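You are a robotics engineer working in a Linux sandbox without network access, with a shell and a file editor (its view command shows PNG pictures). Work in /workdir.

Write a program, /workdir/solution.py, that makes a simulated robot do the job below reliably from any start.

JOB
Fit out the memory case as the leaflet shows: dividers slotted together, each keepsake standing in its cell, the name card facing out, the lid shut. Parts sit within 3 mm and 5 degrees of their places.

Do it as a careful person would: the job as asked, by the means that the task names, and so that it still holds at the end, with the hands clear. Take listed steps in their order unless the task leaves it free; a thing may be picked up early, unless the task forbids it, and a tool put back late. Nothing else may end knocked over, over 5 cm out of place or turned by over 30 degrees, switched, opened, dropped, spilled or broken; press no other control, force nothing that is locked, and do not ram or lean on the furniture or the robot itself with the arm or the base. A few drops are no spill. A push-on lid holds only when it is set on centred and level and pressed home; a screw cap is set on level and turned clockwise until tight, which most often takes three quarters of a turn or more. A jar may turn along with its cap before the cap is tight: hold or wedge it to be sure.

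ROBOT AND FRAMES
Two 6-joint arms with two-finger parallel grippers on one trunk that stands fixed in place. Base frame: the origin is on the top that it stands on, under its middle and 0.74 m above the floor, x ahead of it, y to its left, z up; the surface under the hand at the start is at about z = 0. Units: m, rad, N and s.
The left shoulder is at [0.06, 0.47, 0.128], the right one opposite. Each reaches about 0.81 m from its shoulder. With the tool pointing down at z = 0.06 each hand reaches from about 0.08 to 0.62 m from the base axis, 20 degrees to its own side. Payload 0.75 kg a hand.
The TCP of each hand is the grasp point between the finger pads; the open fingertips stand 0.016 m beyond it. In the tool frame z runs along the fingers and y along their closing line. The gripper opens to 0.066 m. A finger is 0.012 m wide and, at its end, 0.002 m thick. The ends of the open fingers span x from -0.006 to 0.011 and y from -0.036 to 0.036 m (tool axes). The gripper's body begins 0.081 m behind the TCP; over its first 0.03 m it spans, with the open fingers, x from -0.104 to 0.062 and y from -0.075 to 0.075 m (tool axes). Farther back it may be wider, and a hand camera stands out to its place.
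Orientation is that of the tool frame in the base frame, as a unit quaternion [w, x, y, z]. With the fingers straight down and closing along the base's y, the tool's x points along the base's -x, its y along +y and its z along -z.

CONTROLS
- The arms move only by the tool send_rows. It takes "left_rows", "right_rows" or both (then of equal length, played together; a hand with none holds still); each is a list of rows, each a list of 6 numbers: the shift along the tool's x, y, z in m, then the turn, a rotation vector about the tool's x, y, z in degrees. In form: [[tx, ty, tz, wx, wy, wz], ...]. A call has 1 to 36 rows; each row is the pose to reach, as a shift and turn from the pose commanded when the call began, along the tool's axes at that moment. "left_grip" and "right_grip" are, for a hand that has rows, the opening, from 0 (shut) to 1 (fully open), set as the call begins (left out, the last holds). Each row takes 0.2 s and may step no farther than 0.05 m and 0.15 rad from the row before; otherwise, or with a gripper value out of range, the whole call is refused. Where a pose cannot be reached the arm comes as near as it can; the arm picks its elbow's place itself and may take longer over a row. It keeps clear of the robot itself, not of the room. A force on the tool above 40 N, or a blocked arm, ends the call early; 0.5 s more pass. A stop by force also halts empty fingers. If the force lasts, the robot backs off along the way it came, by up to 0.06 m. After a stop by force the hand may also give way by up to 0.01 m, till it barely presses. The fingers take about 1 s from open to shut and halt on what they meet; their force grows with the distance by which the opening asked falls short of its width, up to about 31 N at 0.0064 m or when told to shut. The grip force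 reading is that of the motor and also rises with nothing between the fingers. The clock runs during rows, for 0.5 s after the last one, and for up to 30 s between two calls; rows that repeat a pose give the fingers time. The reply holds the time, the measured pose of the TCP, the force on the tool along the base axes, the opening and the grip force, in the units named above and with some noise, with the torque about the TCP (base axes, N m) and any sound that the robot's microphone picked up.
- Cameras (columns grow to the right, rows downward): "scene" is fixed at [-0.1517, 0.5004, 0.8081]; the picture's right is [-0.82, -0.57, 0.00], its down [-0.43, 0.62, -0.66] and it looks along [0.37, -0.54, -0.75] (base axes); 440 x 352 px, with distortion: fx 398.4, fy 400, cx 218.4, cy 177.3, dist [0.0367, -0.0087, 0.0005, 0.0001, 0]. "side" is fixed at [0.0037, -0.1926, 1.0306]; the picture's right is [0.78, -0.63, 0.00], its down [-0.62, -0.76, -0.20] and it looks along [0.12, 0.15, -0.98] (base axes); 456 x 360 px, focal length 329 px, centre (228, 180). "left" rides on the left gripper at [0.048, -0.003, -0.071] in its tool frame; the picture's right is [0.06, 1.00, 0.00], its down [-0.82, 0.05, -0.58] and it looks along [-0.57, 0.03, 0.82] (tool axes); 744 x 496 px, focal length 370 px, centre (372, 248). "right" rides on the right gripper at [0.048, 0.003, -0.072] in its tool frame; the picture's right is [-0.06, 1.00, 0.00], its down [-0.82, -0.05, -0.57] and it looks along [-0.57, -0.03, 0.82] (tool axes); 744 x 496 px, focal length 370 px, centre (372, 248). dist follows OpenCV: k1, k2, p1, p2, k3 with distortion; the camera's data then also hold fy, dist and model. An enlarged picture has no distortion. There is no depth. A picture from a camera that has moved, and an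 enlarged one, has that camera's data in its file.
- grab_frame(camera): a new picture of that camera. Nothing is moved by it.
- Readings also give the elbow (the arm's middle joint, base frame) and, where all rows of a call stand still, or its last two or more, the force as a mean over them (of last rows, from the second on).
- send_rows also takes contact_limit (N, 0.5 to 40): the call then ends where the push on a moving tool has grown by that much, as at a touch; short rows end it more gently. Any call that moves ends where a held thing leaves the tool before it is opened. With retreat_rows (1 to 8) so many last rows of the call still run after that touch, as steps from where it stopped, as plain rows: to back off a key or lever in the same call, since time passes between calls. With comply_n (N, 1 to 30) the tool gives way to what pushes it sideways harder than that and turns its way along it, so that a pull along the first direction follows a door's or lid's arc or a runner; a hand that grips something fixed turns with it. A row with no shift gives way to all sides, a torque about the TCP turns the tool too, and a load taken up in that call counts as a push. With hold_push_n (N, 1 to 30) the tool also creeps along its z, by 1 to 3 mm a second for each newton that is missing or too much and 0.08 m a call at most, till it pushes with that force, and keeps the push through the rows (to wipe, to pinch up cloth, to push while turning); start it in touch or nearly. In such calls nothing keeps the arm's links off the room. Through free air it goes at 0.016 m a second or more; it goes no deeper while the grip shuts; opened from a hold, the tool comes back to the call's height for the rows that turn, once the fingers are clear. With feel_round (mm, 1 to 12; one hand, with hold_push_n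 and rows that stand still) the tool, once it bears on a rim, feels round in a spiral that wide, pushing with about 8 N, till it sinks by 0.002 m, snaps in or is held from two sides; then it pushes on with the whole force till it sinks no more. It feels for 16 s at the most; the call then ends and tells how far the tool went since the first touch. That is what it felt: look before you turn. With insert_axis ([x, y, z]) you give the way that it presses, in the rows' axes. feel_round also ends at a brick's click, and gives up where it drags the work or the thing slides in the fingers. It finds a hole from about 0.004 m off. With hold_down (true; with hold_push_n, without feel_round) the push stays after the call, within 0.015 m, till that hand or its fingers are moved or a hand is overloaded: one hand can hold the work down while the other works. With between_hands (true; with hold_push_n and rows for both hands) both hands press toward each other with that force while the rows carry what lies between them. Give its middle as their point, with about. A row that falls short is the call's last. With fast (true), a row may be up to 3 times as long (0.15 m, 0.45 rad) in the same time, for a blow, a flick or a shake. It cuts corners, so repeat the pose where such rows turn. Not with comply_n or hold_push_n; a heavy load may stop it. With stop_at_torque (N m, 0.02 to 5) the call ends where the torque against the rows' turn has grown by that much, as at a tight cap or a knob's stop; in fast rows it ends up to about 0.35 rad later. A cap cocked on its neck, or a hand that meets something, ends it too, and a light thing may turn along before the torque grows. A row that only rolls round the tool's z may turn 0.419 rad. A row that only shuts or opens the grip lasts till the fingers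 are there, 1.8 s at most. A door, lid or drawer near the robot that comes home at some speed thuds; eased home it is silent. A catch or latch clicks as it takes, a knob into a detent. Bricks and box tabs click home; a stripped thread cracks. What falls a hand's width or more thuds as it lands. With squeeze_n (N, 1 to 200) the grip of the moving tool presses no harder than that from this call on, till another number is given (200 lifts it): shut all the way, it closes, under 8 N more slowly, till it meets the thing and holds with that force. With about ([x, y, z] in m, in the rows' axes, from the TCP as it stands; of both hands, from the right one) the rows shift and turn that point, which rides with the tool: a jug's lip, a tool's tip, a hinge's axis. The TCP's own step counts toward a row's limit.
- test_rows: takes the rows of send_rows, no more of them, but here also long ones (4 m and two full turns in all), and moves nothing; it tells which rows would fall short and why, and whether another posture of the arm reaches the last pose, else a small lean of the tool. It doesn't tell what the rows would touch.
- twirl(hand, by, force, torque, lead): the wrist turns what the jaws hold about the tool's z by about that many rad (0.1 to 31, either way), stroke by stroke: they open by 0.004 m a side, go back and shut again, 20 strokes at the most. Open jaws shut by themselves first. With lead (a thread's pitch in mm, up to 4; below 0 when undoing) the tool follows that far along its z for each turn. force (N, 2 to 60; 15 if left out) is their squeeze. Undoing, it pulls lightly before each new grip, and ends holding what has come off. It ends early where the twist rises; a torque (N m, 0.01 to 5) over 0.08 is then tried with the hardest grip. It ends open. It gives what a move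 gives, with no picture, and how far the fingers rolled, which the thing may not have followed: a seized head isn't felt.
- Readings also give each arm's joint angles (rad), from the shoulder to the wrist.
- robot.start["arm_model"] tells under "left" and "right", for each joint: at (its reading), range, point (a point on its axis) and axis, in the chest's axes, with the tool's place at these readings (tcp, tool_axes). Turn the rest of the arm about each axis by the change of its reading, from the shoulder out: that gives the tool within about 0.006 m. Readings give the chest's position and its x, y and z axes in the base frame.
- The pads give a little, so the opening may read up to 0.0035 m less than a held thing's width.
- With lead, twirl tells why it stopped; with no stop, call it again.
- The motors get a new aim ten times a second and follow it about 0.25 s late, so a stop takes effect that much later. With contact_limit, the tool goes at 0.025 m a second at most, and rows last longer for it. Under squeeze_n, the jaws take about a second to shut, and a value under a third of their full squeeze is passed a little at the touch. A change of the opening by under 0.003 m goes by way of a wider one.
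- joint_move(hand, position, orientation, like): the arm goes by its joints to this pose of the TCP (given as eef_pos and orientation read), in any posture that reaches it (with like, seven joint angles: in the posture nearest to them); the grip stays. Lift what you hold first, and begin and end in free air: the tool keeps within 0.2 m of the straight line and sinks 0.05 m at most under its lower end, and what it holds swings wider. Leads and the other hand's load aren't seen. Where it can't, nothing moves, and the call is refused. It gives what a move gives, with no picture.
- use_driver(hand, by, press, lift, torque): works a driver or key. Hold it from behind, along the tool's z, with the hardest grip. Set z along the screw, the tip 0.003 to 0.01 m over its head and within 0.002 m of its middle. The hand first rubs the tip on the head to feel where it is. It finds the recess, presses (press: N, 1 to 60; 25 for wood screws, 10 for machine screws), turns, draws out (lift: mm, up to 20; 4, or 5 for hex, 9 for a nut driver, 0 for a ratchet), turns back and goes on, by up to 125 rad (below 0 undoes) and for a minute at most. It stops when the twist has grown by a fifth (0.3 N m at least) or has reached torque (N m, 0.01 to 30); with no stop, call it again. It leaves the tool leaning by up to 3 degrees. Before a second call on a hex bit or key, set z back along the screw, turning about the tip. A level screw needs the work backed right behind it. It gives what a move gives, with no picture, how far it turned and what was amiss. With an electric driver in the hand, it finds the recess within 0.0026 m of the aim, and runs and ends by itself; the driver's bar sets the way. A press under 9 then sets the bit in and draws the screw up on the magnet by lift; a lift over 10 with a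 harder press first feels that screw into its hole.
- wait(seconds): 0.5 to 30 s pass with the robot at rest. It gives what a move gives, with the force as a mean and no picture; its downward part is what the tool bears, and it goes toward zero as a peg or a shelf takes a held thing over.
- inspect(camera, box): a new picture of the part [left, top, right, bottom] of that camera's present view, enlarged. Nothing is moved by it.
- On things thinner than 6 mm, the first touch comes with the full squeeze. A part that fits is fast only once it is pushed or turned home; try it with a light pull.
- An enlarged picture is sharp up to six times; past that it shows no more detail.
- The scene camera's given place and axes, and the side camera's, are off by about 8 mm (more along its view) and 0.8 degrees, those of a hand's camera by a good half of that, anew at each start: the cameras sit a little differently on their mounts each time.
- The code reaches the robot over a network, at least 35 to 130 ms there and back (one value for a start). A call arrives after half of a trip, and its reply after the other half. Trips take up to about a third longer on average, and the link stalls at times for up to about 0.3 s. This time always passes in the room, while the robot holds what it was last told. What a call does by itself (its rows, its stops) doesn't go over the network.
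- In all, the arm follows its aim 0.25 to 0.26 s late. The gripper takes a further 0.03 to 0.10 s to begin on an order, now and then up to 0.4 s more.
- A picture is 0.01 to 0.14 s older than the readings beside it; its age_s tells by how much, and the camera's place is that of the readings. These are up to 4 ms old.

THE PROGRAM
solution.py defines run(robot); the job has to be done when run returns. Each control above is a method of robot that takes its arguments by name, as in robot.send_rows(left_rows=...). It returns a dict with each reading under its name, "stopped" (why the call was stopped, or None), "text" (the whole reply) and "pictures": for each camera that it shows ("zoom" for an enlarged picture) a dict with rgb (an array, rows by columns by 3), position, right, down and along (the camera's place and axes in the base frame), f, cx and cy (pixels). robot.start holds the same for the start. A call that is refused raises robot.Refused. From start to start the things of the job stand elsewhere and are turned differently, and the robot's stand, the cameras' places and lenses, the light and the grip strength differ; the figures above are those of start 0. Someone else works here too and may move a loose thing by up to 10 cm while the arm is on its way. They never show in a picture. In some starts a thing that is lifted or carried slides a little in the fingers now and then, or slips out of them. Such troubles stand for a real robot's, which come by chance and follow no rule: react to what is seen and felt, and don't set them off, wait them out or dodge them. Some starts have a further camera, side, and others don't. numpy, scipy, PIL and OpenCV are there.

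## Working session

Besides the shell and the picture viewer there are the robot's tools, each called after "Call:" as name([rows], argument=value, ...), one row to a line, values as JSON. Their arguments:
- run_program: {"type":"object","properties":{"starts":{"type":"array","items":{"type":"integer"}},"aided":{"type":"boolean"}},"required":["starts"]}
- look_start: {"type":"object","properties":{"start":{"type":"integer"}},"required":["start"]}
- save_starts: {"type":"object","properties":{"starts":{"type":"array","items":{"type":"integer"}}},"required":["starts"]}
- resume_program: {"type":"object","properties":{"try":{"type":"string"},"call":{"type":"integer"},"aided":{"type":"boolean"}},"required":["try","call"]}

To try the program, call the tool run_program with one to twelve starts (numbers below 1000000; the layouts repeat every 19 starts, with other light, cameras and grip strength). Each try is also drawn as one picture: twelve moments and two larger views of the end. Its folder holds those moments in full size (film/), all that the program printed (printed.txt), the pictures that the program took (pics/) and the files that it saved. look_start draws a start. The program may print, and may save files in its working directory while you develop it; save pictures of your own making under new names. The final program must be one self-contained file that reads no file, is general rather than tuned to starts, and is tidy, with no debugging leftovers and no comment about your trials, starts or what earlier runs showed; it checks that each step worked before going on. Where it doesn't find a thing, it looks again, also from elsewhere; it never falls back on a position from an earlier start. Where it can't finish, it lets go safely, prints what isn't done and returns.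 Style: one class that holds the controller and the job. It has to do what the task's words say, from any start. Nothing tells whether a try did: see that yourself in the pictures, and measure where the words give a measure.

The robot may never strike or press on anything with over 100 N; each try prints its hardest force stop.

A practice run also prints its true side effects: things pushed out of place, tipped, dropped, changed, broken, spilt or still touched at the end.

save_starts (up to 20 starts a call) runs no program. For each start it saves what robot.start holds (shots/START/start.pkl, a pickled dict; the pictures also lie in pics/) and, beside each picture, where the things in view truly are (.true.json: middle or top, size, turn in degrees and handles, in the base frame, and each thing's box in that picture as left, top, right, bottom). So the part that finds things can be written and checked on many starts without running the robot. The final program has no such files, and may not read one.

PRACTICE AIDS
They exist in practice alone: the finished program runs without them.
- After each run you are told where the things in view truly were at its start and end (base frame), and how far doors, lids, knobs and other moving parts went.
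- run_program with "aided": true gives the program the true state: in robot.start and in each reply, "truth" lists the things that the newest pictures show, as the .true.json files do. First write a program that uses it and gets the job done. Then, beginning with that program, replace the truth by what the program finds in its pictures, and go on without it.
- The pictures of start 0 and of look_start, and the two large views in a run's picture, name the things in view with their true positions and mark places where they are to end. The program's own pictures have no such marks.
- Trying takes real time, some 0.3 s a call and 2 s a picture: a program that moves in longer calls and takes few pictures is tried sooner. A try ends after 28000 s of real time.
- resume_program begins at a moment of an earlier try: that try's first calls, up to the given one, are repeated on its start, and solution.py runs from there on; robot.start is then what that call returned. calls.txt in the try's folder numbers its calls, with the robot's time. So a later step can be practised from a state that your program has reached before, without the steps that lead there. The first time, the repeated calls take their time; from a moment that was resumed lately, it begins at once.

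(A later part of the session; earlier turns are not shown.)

View /workdir/tmp/sides.png

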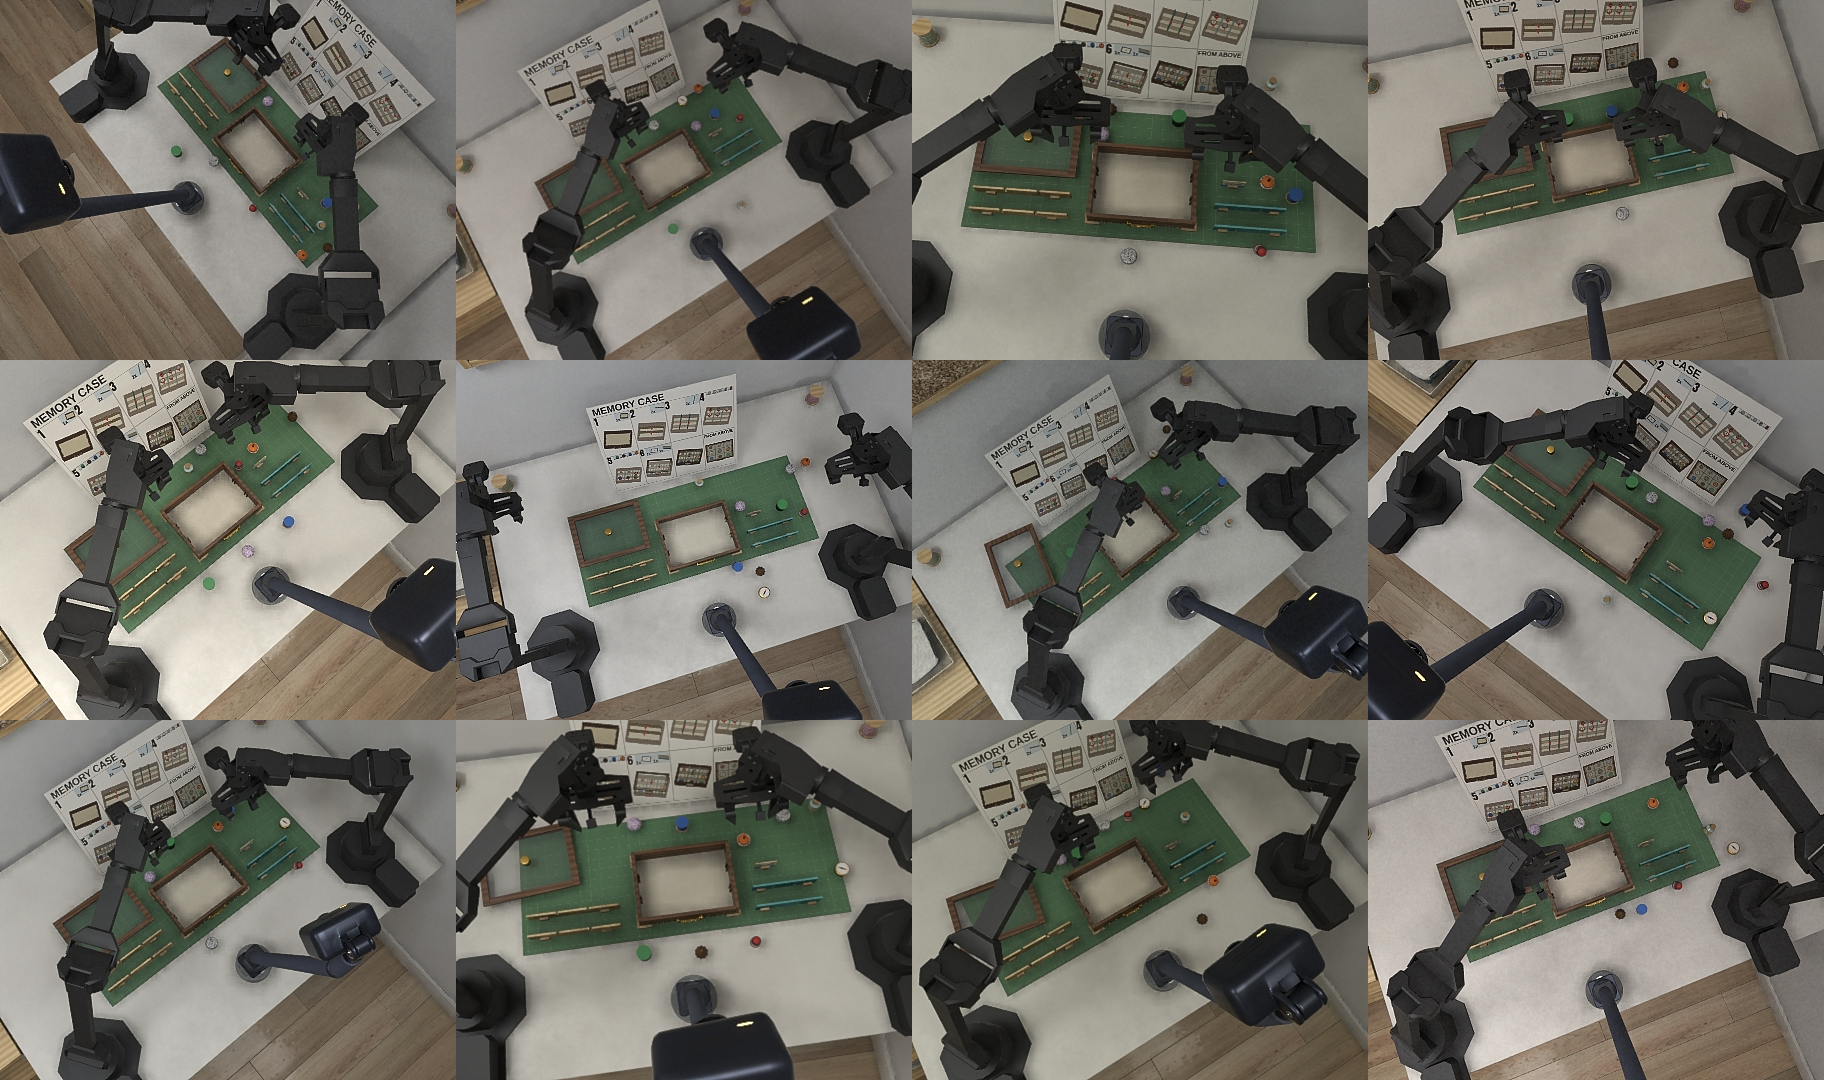

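View /workdir/tmp/scenes.png

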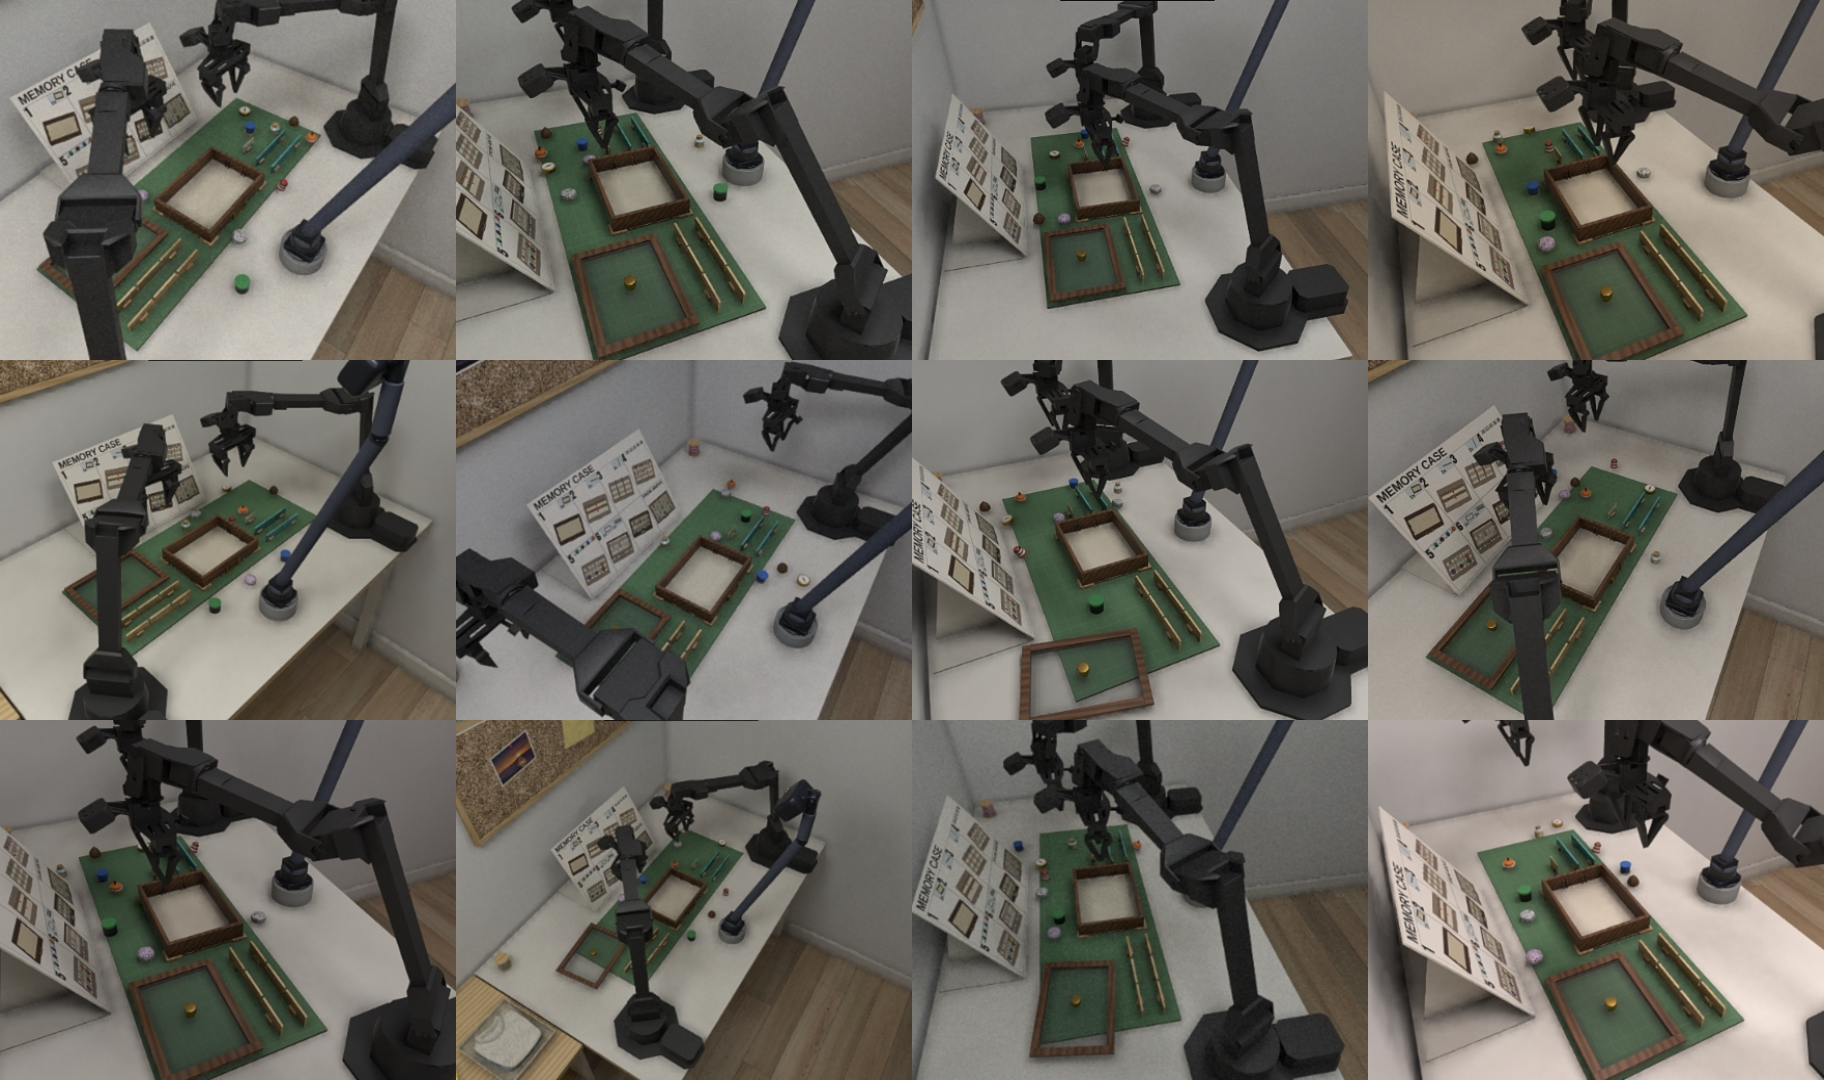

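```bash
cd /workdir; cat > solution.py <<'E'
import numpy as np, cv2, os, sys, pickle, time
from scipy.spatial.transform import Rotation as Ro

def qR(q): return Ro.from_quat([q[1],q[2],q[3],q[0]]).as_matrix()
DOWN=np.diag([-1.,1,-1])
def ori(yaw=0,pitch=0): return Ro.from_euler('z',yaw,degrees=True).as_matrix()@Ro.from_euler('y',pitch,degrees=True).as_matrix()@DOWN
class C:
    def __init__(s,r):
        s.r=r; s.last=r.start
        s.cmd={h:(np.array(r.start[h+'_eef_pos']),qR(r.start[h+'_orientation'])) for h in('left','right')}
    def go(s,h,p,R,**k):
        p0,R0=s.cmd[h]; p=np.array(p,float)
        d=R0.T@(p-p0); w=Ro.from_matrix(R0.T@R).as_rotvec()
        n=int(max(np.linalg.norm(d)/0.03,np.linalg.norm(w)/0.12))+1
        rows=[list(d*(i+1)/n)+list(np.degrees(w)*(i+1)/n) for i in range(n)]
        rows+=[rows[-1]]*2
        s.last=s.r.send_rows(**{h+'_rows':rows},**k); s.cmd[h]=(p,R)
        print(h,'cmd',p,'got',s.last[h+'_eef_pos'],np.degrees(Ro.from_matrix(qR(s.last[h+'_orientation'])@R.T).as_rotvec()).round(2),s.last['stopped'],s.last['time'],list(s.last.get('pictures',{})))
        return s.last
def run(robot):
    print(os.getcwd(),sys.version,os.cpu_count(),os.listdir('.'))
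    c=C(robot)
    c.go('left',[0.25,0.30,0.25],ori(0,0))
    print(c.last['text'])
    c.go('right',[0.33,-0.02,0.22],ori(0,-40))
    r=robot.grab_frame(camera='right'); print(r['text'])
    r=robot.inspect(camera='right',box=[0,0,744,496]); print(r['text'], {k:(v if k!='rgb' else v.shape) for k,v in r['pictures']['zoom'].items()})
    c.go('right',[0.25,-0.3,0.25],ori(0,0))
    r=robot.inspect(camera='side',box=[280,0,440,160]); print(r['text'], {k:(v if k!='rgb' else v.shape) for k,v in r['pictures']['zoom'].items()})
    r=robot.inspect(camera='scene',box=[0,20,200,200]); print(r['text'], {k:(v if k!='rgb' else v.shape) for k,v in r['pictures']['zoom'].items()})
    c.go('right',[0.28,-0.015,0.15],ori(0,20))
    r=robot.grab_frame(camera='right')
    c.go('right',[0.25,-0.245,0.10],ori(0,10))
    r=robot.grab_frame(camera='right')
    c.go('left',[0.25,0.245,0.12],ori(0,10))
    r=robot.grab_frame(camera='left')
E
```

```text
(no output)
```

Call:
run_program(starts=[0], aided=true)

```text
start 0: the program ran to its end; ended at 16 s after 13 calls; force stops 0; side effects: none; picture: runs/002_start0/film.png
truly, at the start (base frame, m): long divider middle [0.185, 0.245, 0.021], turned -90.0 degrees; short divider middle [0.185, -0.245, 0.021], turned -90.0 degrees; long divider middle [0.232, 0.245, 0.021], turned -90.0 degrees; short divider middle [0.232, -0.245, 0.021], turned -90.0 degrees; model lighthouse middle [0.137, -0.149, 0.018], turned 13.0 degrees; little sand jar middle [0.265, -0.319, 0.022], turned 72.0 degrees; sea urchin shell middle [0.402, 0.091, 0.017], turned -29.0 degrees; pocket compass middle [0.384, -0.34, 0.013], turned 33.0 degrees; beach pebble middle [0.138, 0.045, 0.012], turned 6.0 degrees; model buoy middle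 [0.163, -0.35, 0.021], turned 86.0 degrees; kite string reel middle [0.324, -0.279, 0.019], turned 2.0 degrees; larch cone middle [0.238, -0.383, 0.022], turned -100.0 degrees; green-topped film tub middle [0.064, 0.143, 0.015], turned -105.0 degrees; glazed lid middle [0.358, 0.25, 0.021], turned -90.0 degrees; seaside name card middle [0.285, -0.21, 0.022], turned -90.0 degrees; memory case middle [0.262, -0.015, 0.028], turned -90.0 degrees
truly, at the end (base frame, m): long divider middle [0.185, 0.245, 0.021], turned -90.0 degrees; short divider middle [0.185, -0.245, 0.021], turned -90.0 degrees; long divider middle [0.232, 0.245, 0.021], turned -90.0 degrees; short divider middle [0.232, -0.245, 0.021], turned -90.0 degrees; model lighthouse middle [0.137, -0.149, 0.018], turned 13.0 degrees; little sand jar middle [0.265, -0.319, 0.022], turned 72.0 degrees; sea urchin shell middle [0.402, 0.091, 0.017], turned -29.0 degrees; pocket compass middle [0.384, -0.34, 0.013], turned 33.0 degrees; beach pebble middle [0.138, 0.045, 0.012], turned 6.0 degrees; model buoy middle [0.163, -0.35, 0.021], turned 86.0 degrees; kite string reel middle [0.324, -0.279, 0.019], turned 2.0 degrees; larch cone middle [0.238, -0.383, 0.022], turned -100.0 degrees; green-topped film tub middle [0.064, 0.143, 0.015], turned -105.0 degrees; glazed lid middle [0.358, 0.25, 0.021], turned -90.0 degrees; seaside name card middle [0.285, -0.21, 0.022], turned -90.0 degrees; memory case middle [0.262, -0.015, 0.028], turned -90.0 degrees
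/workdir/runs/002_start0 3.13.15 (main, Aug  5 2026, 12:25:43) [GCC 15.3.0] 2 ['.link', 'solution.py', 'printed.txt', 'pics']
left cmd [0.25 0.3  0.25] got [0.2502, 0.2995, 0.2515] [-0.23  0.    0.34] None 2.4 []
time: 2.4
left_eef_pos: [0.2502, 0.2995, 0.2515]
left_orientation: [0.0, -0.003, 1.0, -0.002]
left_ft_force: [3.0, -4.0, 4.7]
left_mean force: [3.16, -4.11, 3.28]
left_ft_torque: [0.09, 0.04, 0.09]
left_opening: 0.066
left_grasp_force: 0.0
left_joint angles: [0.728, -0.342, 0.0, 1.845, 0.005, 1.637, 0.731]
left_elbow: [0.0272, 0.5, 0.431]
right_eef_pos: [0.3182, -0.1499, 0.2242]
right_orientation: [-0.009, -0.003, 1.0, -0.009]
right_ft_force: [-2.0, -2.4, -0.7]
right_mean force: [-1.59, -1.88, -1.24]
right_ft_torque: [0.03, -0.09, -0.03]
right_opening: 0.066
right_grasp_force: 0.1
right_joint angles: [0.89, 0.194, 0.0, 1.333, 0.003, 1.639, 0.883]
right_elbow: [0.133, -0.3801, 0.4111]
left joints allow a turn about the tool's z of: [3.665, -2.269]
chest position: [0.0002, 0.0001, 0.128]
chest axes: [[1.0, 0.0, 0.0], [0.0, 1.0, 0.0], [0.0, 0.0, 1.0]]
right cmd [ 0.33 -0.02  0.22] got [0.3294, -0.023, 0.2206] [-0.47  0.23 -0.05] None 4.6 []
taken
1.00 times; it has an f, cx and cy of its own {'position': array([ 0.2475, -0.0189,  0.2446]), 'right': array([0.0479, 0.9984, 0.0293]), 'down': array([ 0.2577, -0.0407,  0.9653]), 'along': array([ 0.9651, -0.0387, -0.2592]), 'f': 369.7, 'cx': 372.0, 'cy': 248.0, 'age_s': 0.046, 'rgb': (496, 744, 3)}
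right cmd [ 0.25 -0.3   0.25] got [0.2522, -0.2975, 0.2501] [ 0.46 -0.34  0.  ] None 7.7 []
2.25 times; it has an f, cx and cy of its own {'position': array([ 0.0037, -0.1926,  1.0306]), 'right': array([ 0.7752, -0.6317,  0.    ]), 'down': array([-0.6193, -0.7601, -0.1969]), 'along': array([ 0.1244,  0.1527, -0.9804]), 'f': 741.1, 'cx': -57.0, 'cy': 405.0, 'age_s': 0.042, 'rgb': (360, 456, 3)}
1.96 times; it has an f, cx and cy of its own {'position': array([-0.1517,  0.5004,  0.8081]), 'right': array([-0.8234, -0.5674,  0.    ]), 'down': array([-0.4279,  0.621 , -0.6567]), 'along': array([ 0.3726, -0.5407, -0.7542]), 'f': 782.7, 'cx': 432.8, 'cy': 306.2, 'age_s': 0.062, 'rgb': (351, 440, 3)}
right cmd [ 0.28  -0.015  0.15 ] got [0.2825, -0.0161, 0.152] [-0.21 -0.3   0.15] None 11.1 []
right cmd [ 0.25  -0.245  0.1  ] got [0.249, -0.2426, 0.0988] [ 0.25 -0.13  0.21] None 13.7 []
left cmd [0.25  0.245 0.12 ] got [0.2524, 0.2447, 0.1243] [-0.55 -0.94  0.28] None 15.8 []
```

```bash
cd /workdir; ls -R runs/002_start0; cat runs/002_start0/calls.txt | cut -c1-200
```

```text
runs/002_start0:
calls.txt
film
film.png
pics
printed.txt
solution.py

runs/002_start0/film:
00_0s.png
01_0s.png
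02_8s.png
03_8s.png
04_8s.png
05_8s.png
06_14s.png
07_14s.png
08_14s.png
09_14s.png
10_16s.png
11_16s.png

runs/002_start0/pics:
000_left.json
000_left.png
000_right.json
000_right.png
000_scene.json
000_scene.png
000_side.json
000_side.png
003_right.json
003_right.png
004_zoom.json
004_zoom.png
007_zoom.json
007_zoom.png
008_zoom.json
008_zoom.png
010_right.json
010_right.png
013_right.json
013_right.png
015_left.json
015_left.png
1 2.4 s send_rows
2 4.6 s send_rows
3 4.7 s grab_frame
4 4.7 s inspect
5 7.7 s send_rows
6 7.8 s inspect
7 7.9 s inspect
8 11.1 s send_rows
9 11.1 s grab_frame
10 13.7 s send_rows
11 13.8 s grab_frame
12 15.8 s send_rows
13 15.8 s grab_frame
```

View /workdir/runs/002_start0/film.png

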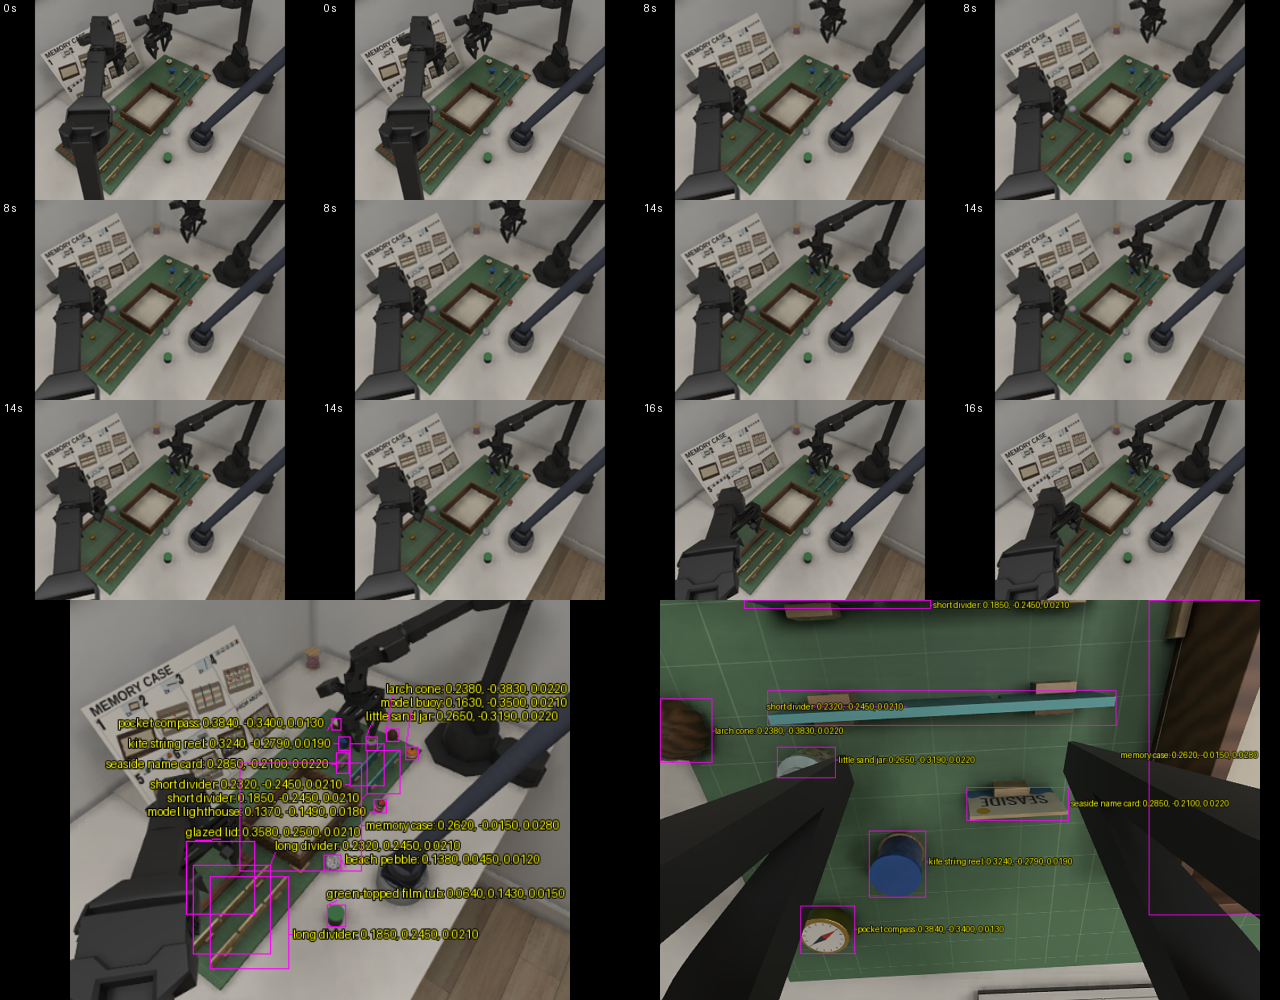

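```bash
cd /workdir; python3 -c "
import cv2,numpy as np
p='runs/002_start0/pics/'
ims=[cv2.rotate(cv2.imread(p+n+'.png'),cv2.ROTATE_180) for n in ['003_right','010_right','013_right','015_left']]
cv2.imwrite('tmp/a.png',np.vstack([np.hstack(ims[:2]),np.hstack(ims[2:])]))
"
```

```text
(no output)
```

View /workdir/tmp/a.png

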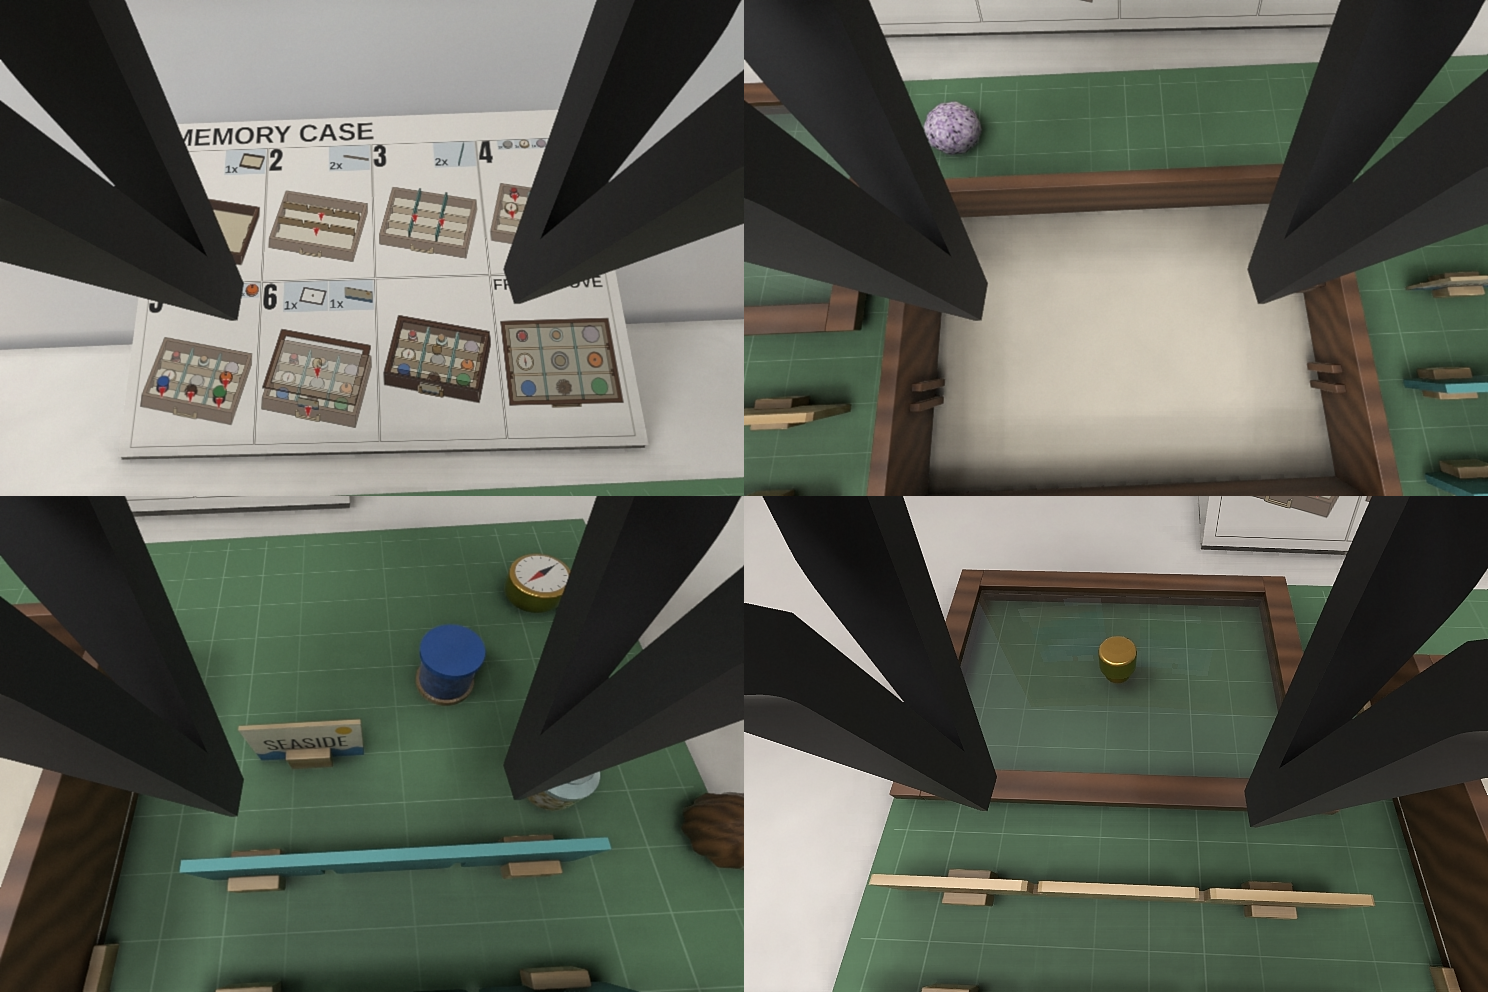

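```bash
cd /workdir; cp solution.py tmp/explore1.py; python3 - <<'E'
s=open('tmp/explore1.py').read()
s=s[:s.index('def run(robot)')]
s+='''
def zoom_at(c,cam,pic,P,half,name):
    P=np.array(P)-pic['position']
    u=pic['cx']+pic['f']*(P@pic['right'])/(P@pic['along']); v=pic['cy']+pic['f']*(P@pic['down'])/(P@pic['along'])
    z(c,cam,[u-half*1.5,v-half,u+half*1.5,v+half],name)
def z(c,cam,box,name):
    try:
        r=c.r.inspect(camera=cam,box=[int(b) for b in box])
    except Exception as e:
        print(name,e); return
    p=r['pictures']['zoom']; pickle.dump(p,open(name+'.pkl','wb'))
    im=p['rgb'][...,::-1]
    if cam in('left','right'): im=im[::-1,::-1]
    cv2.imwrite(name+'.png',im)
def run(robot):
    c=C(robot)
    c.go('left',[0.25,0.35,0.25],ori(0,0))
    c.go('right',[0.33,-0.02,0.27],ori(0,-35))
    g=robot.grab_frame(camera='right')['pictures']['right']
    z(c,'right',[0,0,744,496],'leaf')
    z(c,'right',[120,0,372,168],'leaf1')
    z(c,'right',[372,0,624,168],'leaf2')
    z(c,'right',[120,130,372,298],'leaf3')
    z(c,'right',[372,130,624,298],'leaf4')
    c.go('right',[0.33,-0.14,0.22],ori(0,-40))
    z(c,'right',[250,200,500,366],'leaf5')
    z(c,'right',[250,60,500,226],'leaf6')
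    # case front
    c.go('right',[0.17,-0.015,0.09],ori(0,0))
    g=robot.grab_frame(camera='right')['pictures']['right']
    z(c,'right',[0,0,744,496],'front')
    zoom_at(c,'right',g,[0.178,-0.015,0.03],80,'front1')
    c.go('right',[0.2,-0.015,0.12],ori(0,0))
    c.go('right',[0.22,-0.015,0.09],ori(0,20))
    g=robot.grab_frame(camera='right')['pictures']['right']
    z(c,'right',[0,0,744,496],'front2')
    zoom_at(c,'right',g,[0.178,-0.015,0.04],70,'front3')
    c.go('right',[0.262,-0.015,0.12],ori(90,0))
    g=robot.grab_frame(camera='right')['pictures']['right']
    z(c,'right',[0,0,744,496],'rib')
    zoom_at(c,'right',g,[0.262,0.09,0.03],80,'rib1')
    c.go('right',[0.18,-0.245,0.12],ori(0,0))
    c.go('right',[0.17,-0.245,0.06],ori(0,-10))
    z(c,'right',[0,0,744,496],'short')
    c.go('right',[0.2,-0.3,0.2],ori(0,0))
    c.go('left',[0.18,0.245,0.12],ori(0,0))
    c.go('left',[0.17,0.245,0.07],ori(0,-10))
    z(c,'left',[0,0,744,496],'long')
    c.go('left',[0.33,0.25,0.09],ori(0,0))
    z(c,'left',[0,0,744,496],'lid')
'''
open('solution.py','w').write(s)
E
```

```text
(no output)
```

Call:
run_program(starts=[0], aided=true)

```text
start 0: the program ran to its end; ended at 32 s after 33 calls; force stops 0; side effects: none; picture: runs/003_start0/film.png
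truly, at the start (base frame, m): long divider middle [0.185, 0.245, 0.021], turned -90.0 degrees; short divider middle [0.185, -0.245, 0.021], turned -90.0 degrees; long divider middle [0.232, 0.245, 0.021], turned -90.0 degrees; short divider middle [0.232, -0.245, 0.021], turned -90.0 degrees; model lighthouse middle [0.137, -0.149, 0.018], turned 13.0 degrees; little sand jar middle [0.265, -0.319, 0.022], turned 72.0 degrees; sea urchin shell middle [0.402, 0.091, 0.017], turned -29.0 degrees; pocket compass middle [0.384, -0.34, 0.013], turned 33.0 degrees; beach pebble middle [0.138, 0.045, 0.012], turned 6.0 degrees; model buoy middle [0.163, -0.35, 0.021], turned 86.0 degrees; kite string reel middle [0.324, -0.279, 0.019], turned 2.0 degrees; larch cone middle [0.238, -0.383, 0.022], turned -100.0 degrees; green-topped film tub middle [0.064, 0.143, 0.015], turned -105.0 degrees; glazed lid middle [0.358, 0.25, 0.021], turned -90.0 degrees; seaside name card middle [0.285, -0.21, 0.022], turned -90.0 degrees; memory case middle [0.262, -0.015, 0.028], turned -90.0 degrees
truly, at the end (base frame, m): long divider middle [0.185, 0.245, 0.021], turned -90.0 degrees; short divider middle [0.185, -0.245, 0.021], turned -90.0 degrees; long divider middle [0.232, 0.245, 0.021], turned -90.0 degrees; short divider middle [0.232, -0.245, 0.021], turned -90.0 degrees; model lighthouse middle [0.137, -0.149, 0.018], turned 13.0 degrees; little sand jar middle [0.265, -0.319, 0.022], turned 72.0 degrees; sea urchin shell middle [0.402, 0.091, 0.017], turned -29.0 degrees; pocket compass middle [0.384, -0.34, 0.013], turned 33.0 degrees; beach pebble middle [0.138, 0.045, 0.012], turned 6.0 degrees; model buoy middle [0.163, -0.35, 0.021], turned 86.0 degrees; kite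 string reel middle [0.324, -0.279, 0.019], turned 2.0 degrees; larch cone middle [0.238, -0.383, 0.022], turned -100.0 degrees; green-topped film tub middle [0.064, 0.143, 0.015], turned -105.0 degrees; glazed lid middle [0.358, 0.25, 0.021], turned -90.0 degrees; seaside name card middle [0.285, -0.21, 0.022], turned -90.0 degrees; green project board middle [0.3, -0.01, 0.009], turned -90.0 degrees
left cmd [0.25 0.35 0.25] got [0.25, 0.3501, 0.2525] [-0.69 -0.23  0.  ] None 2.8 []
right cmd [ 0.33 -0.02  0.27] got [0.3282, -0.0218, 0.2706] [-0.11  0.09 -0.03] None 5.0 []
right cmd [ 0.33 -0.14  0.22] got [0.3269, -0.1371, 0.2186] [-0.33  0.12  0.24] None 7.7 []
right cmd [ 0.17  -0.015  0.09 ] got [0.1742, -0.0173, 0.0919] [-0.23 -0.8  -0.69] None 10.7 []
right cmd [ 0.2   -0.015  0.12 ] got [0.1991, -0.0164, 0.1208] [-0.34 -0.57 -0.34] None 12.4 []
right cmd [ 0.22  -0.015  0.09 ] got [0.2197, -0.0156, 0.0917] [-0.27 -0.42 -0.19] None 14.0 []
right cmd [ 0.262 -0.015  0.12 ] got [0.2661, -0.015, 0.1121] [-0.97  0.16 -0.65] None 18.1 []
right cmd [ 0.18  -0.245  0.12 ] got [0.18, -0.2412, 0.1211] [ 0.23 -0.34  0.69] None 22.1 []
right cmd [ 0.17  -0.245  0.06 ] got [0.1734, -0.2417, 0.0638] [ 0.92 -0.33 -0.03] None 23.7 []
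right cmd [ 0.2 -0.3  0.2] got [0.1981, -0.3004, 0.197] [-0.23 -0.11  0.11] None 26.0 []
left cmd [0.18  0.245 0.12 ] got [0.1806, 0.2451, 0.1241] [-0.8 -0.8  0. ] None 28.3 []
left cmd [0.17  0.245 0.07 ] got [0.1721, 0.2429, 0.0737] [-0.95 -0.55  0.38] None 29.7 []
left cmd [0.33 0.25 0.09] got [0.3266, 0.2503, 0.0903] [-0.34  0.    0.23] None 32.0 []
```

```bash
cd /workdir; cat > tmp/mont.py <<'E'
import cv2,numpy as np,sys
def mont(files,out,cols=2,scale=1.0,label=True):
    ims=[]
    for f in files:
        rot=f.endswith('@')
        im=cv2.imread(f.rstrip('@'))
        if im is None: print('missing',f); continue
        if rot: im=np.ascontiguousarray(im[::-1,::-1])
        if scale!=1: im=cv2.resize(im,None,fx=scale,fy=scale,interpolation=cv2.INTER_AREA if scale<1 else cv2.INTER_CUBIC)
        if label: cv2.putText(im,f.split('/')[-1][:-4],(4,14),0,0.5,(0,255,255),1)
        ims.append(im)
    H=max(i.shape[0] for i in ims); W=max(i.shape[1] for i in ims)
    rows=(len(ims)+cols-1)//cols
    M=np.zeros((H*rows,W*cols,3),np.uint8)
    for k,i in enumerate(ims): M[k//cols*H:k//cols*H+i.shape[0],k%cols*W:k%cols*W+i.shape[1]]=i
    cv2.imwrite(out,M)
if __name__=='__main__':
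    mont(sys.argv[4:],sys.argv[1],int(sys.argv[2]),float(sys.argv[3]))
E
R=runs/003_start0; python3 tmp/mont.py tmp/a.png 2 1 $R/leaf{1,2,3,4,5,6}.png; python3 tmp/mont.py tmp/b.png 2 1 $R/{front,front1,front2,front3,rib,rib1}.png;  python3 tmp/mont.py tmp/c.png 2 1 $R/{short,long,lid,leaf}.png
```

```text
(no output)
```

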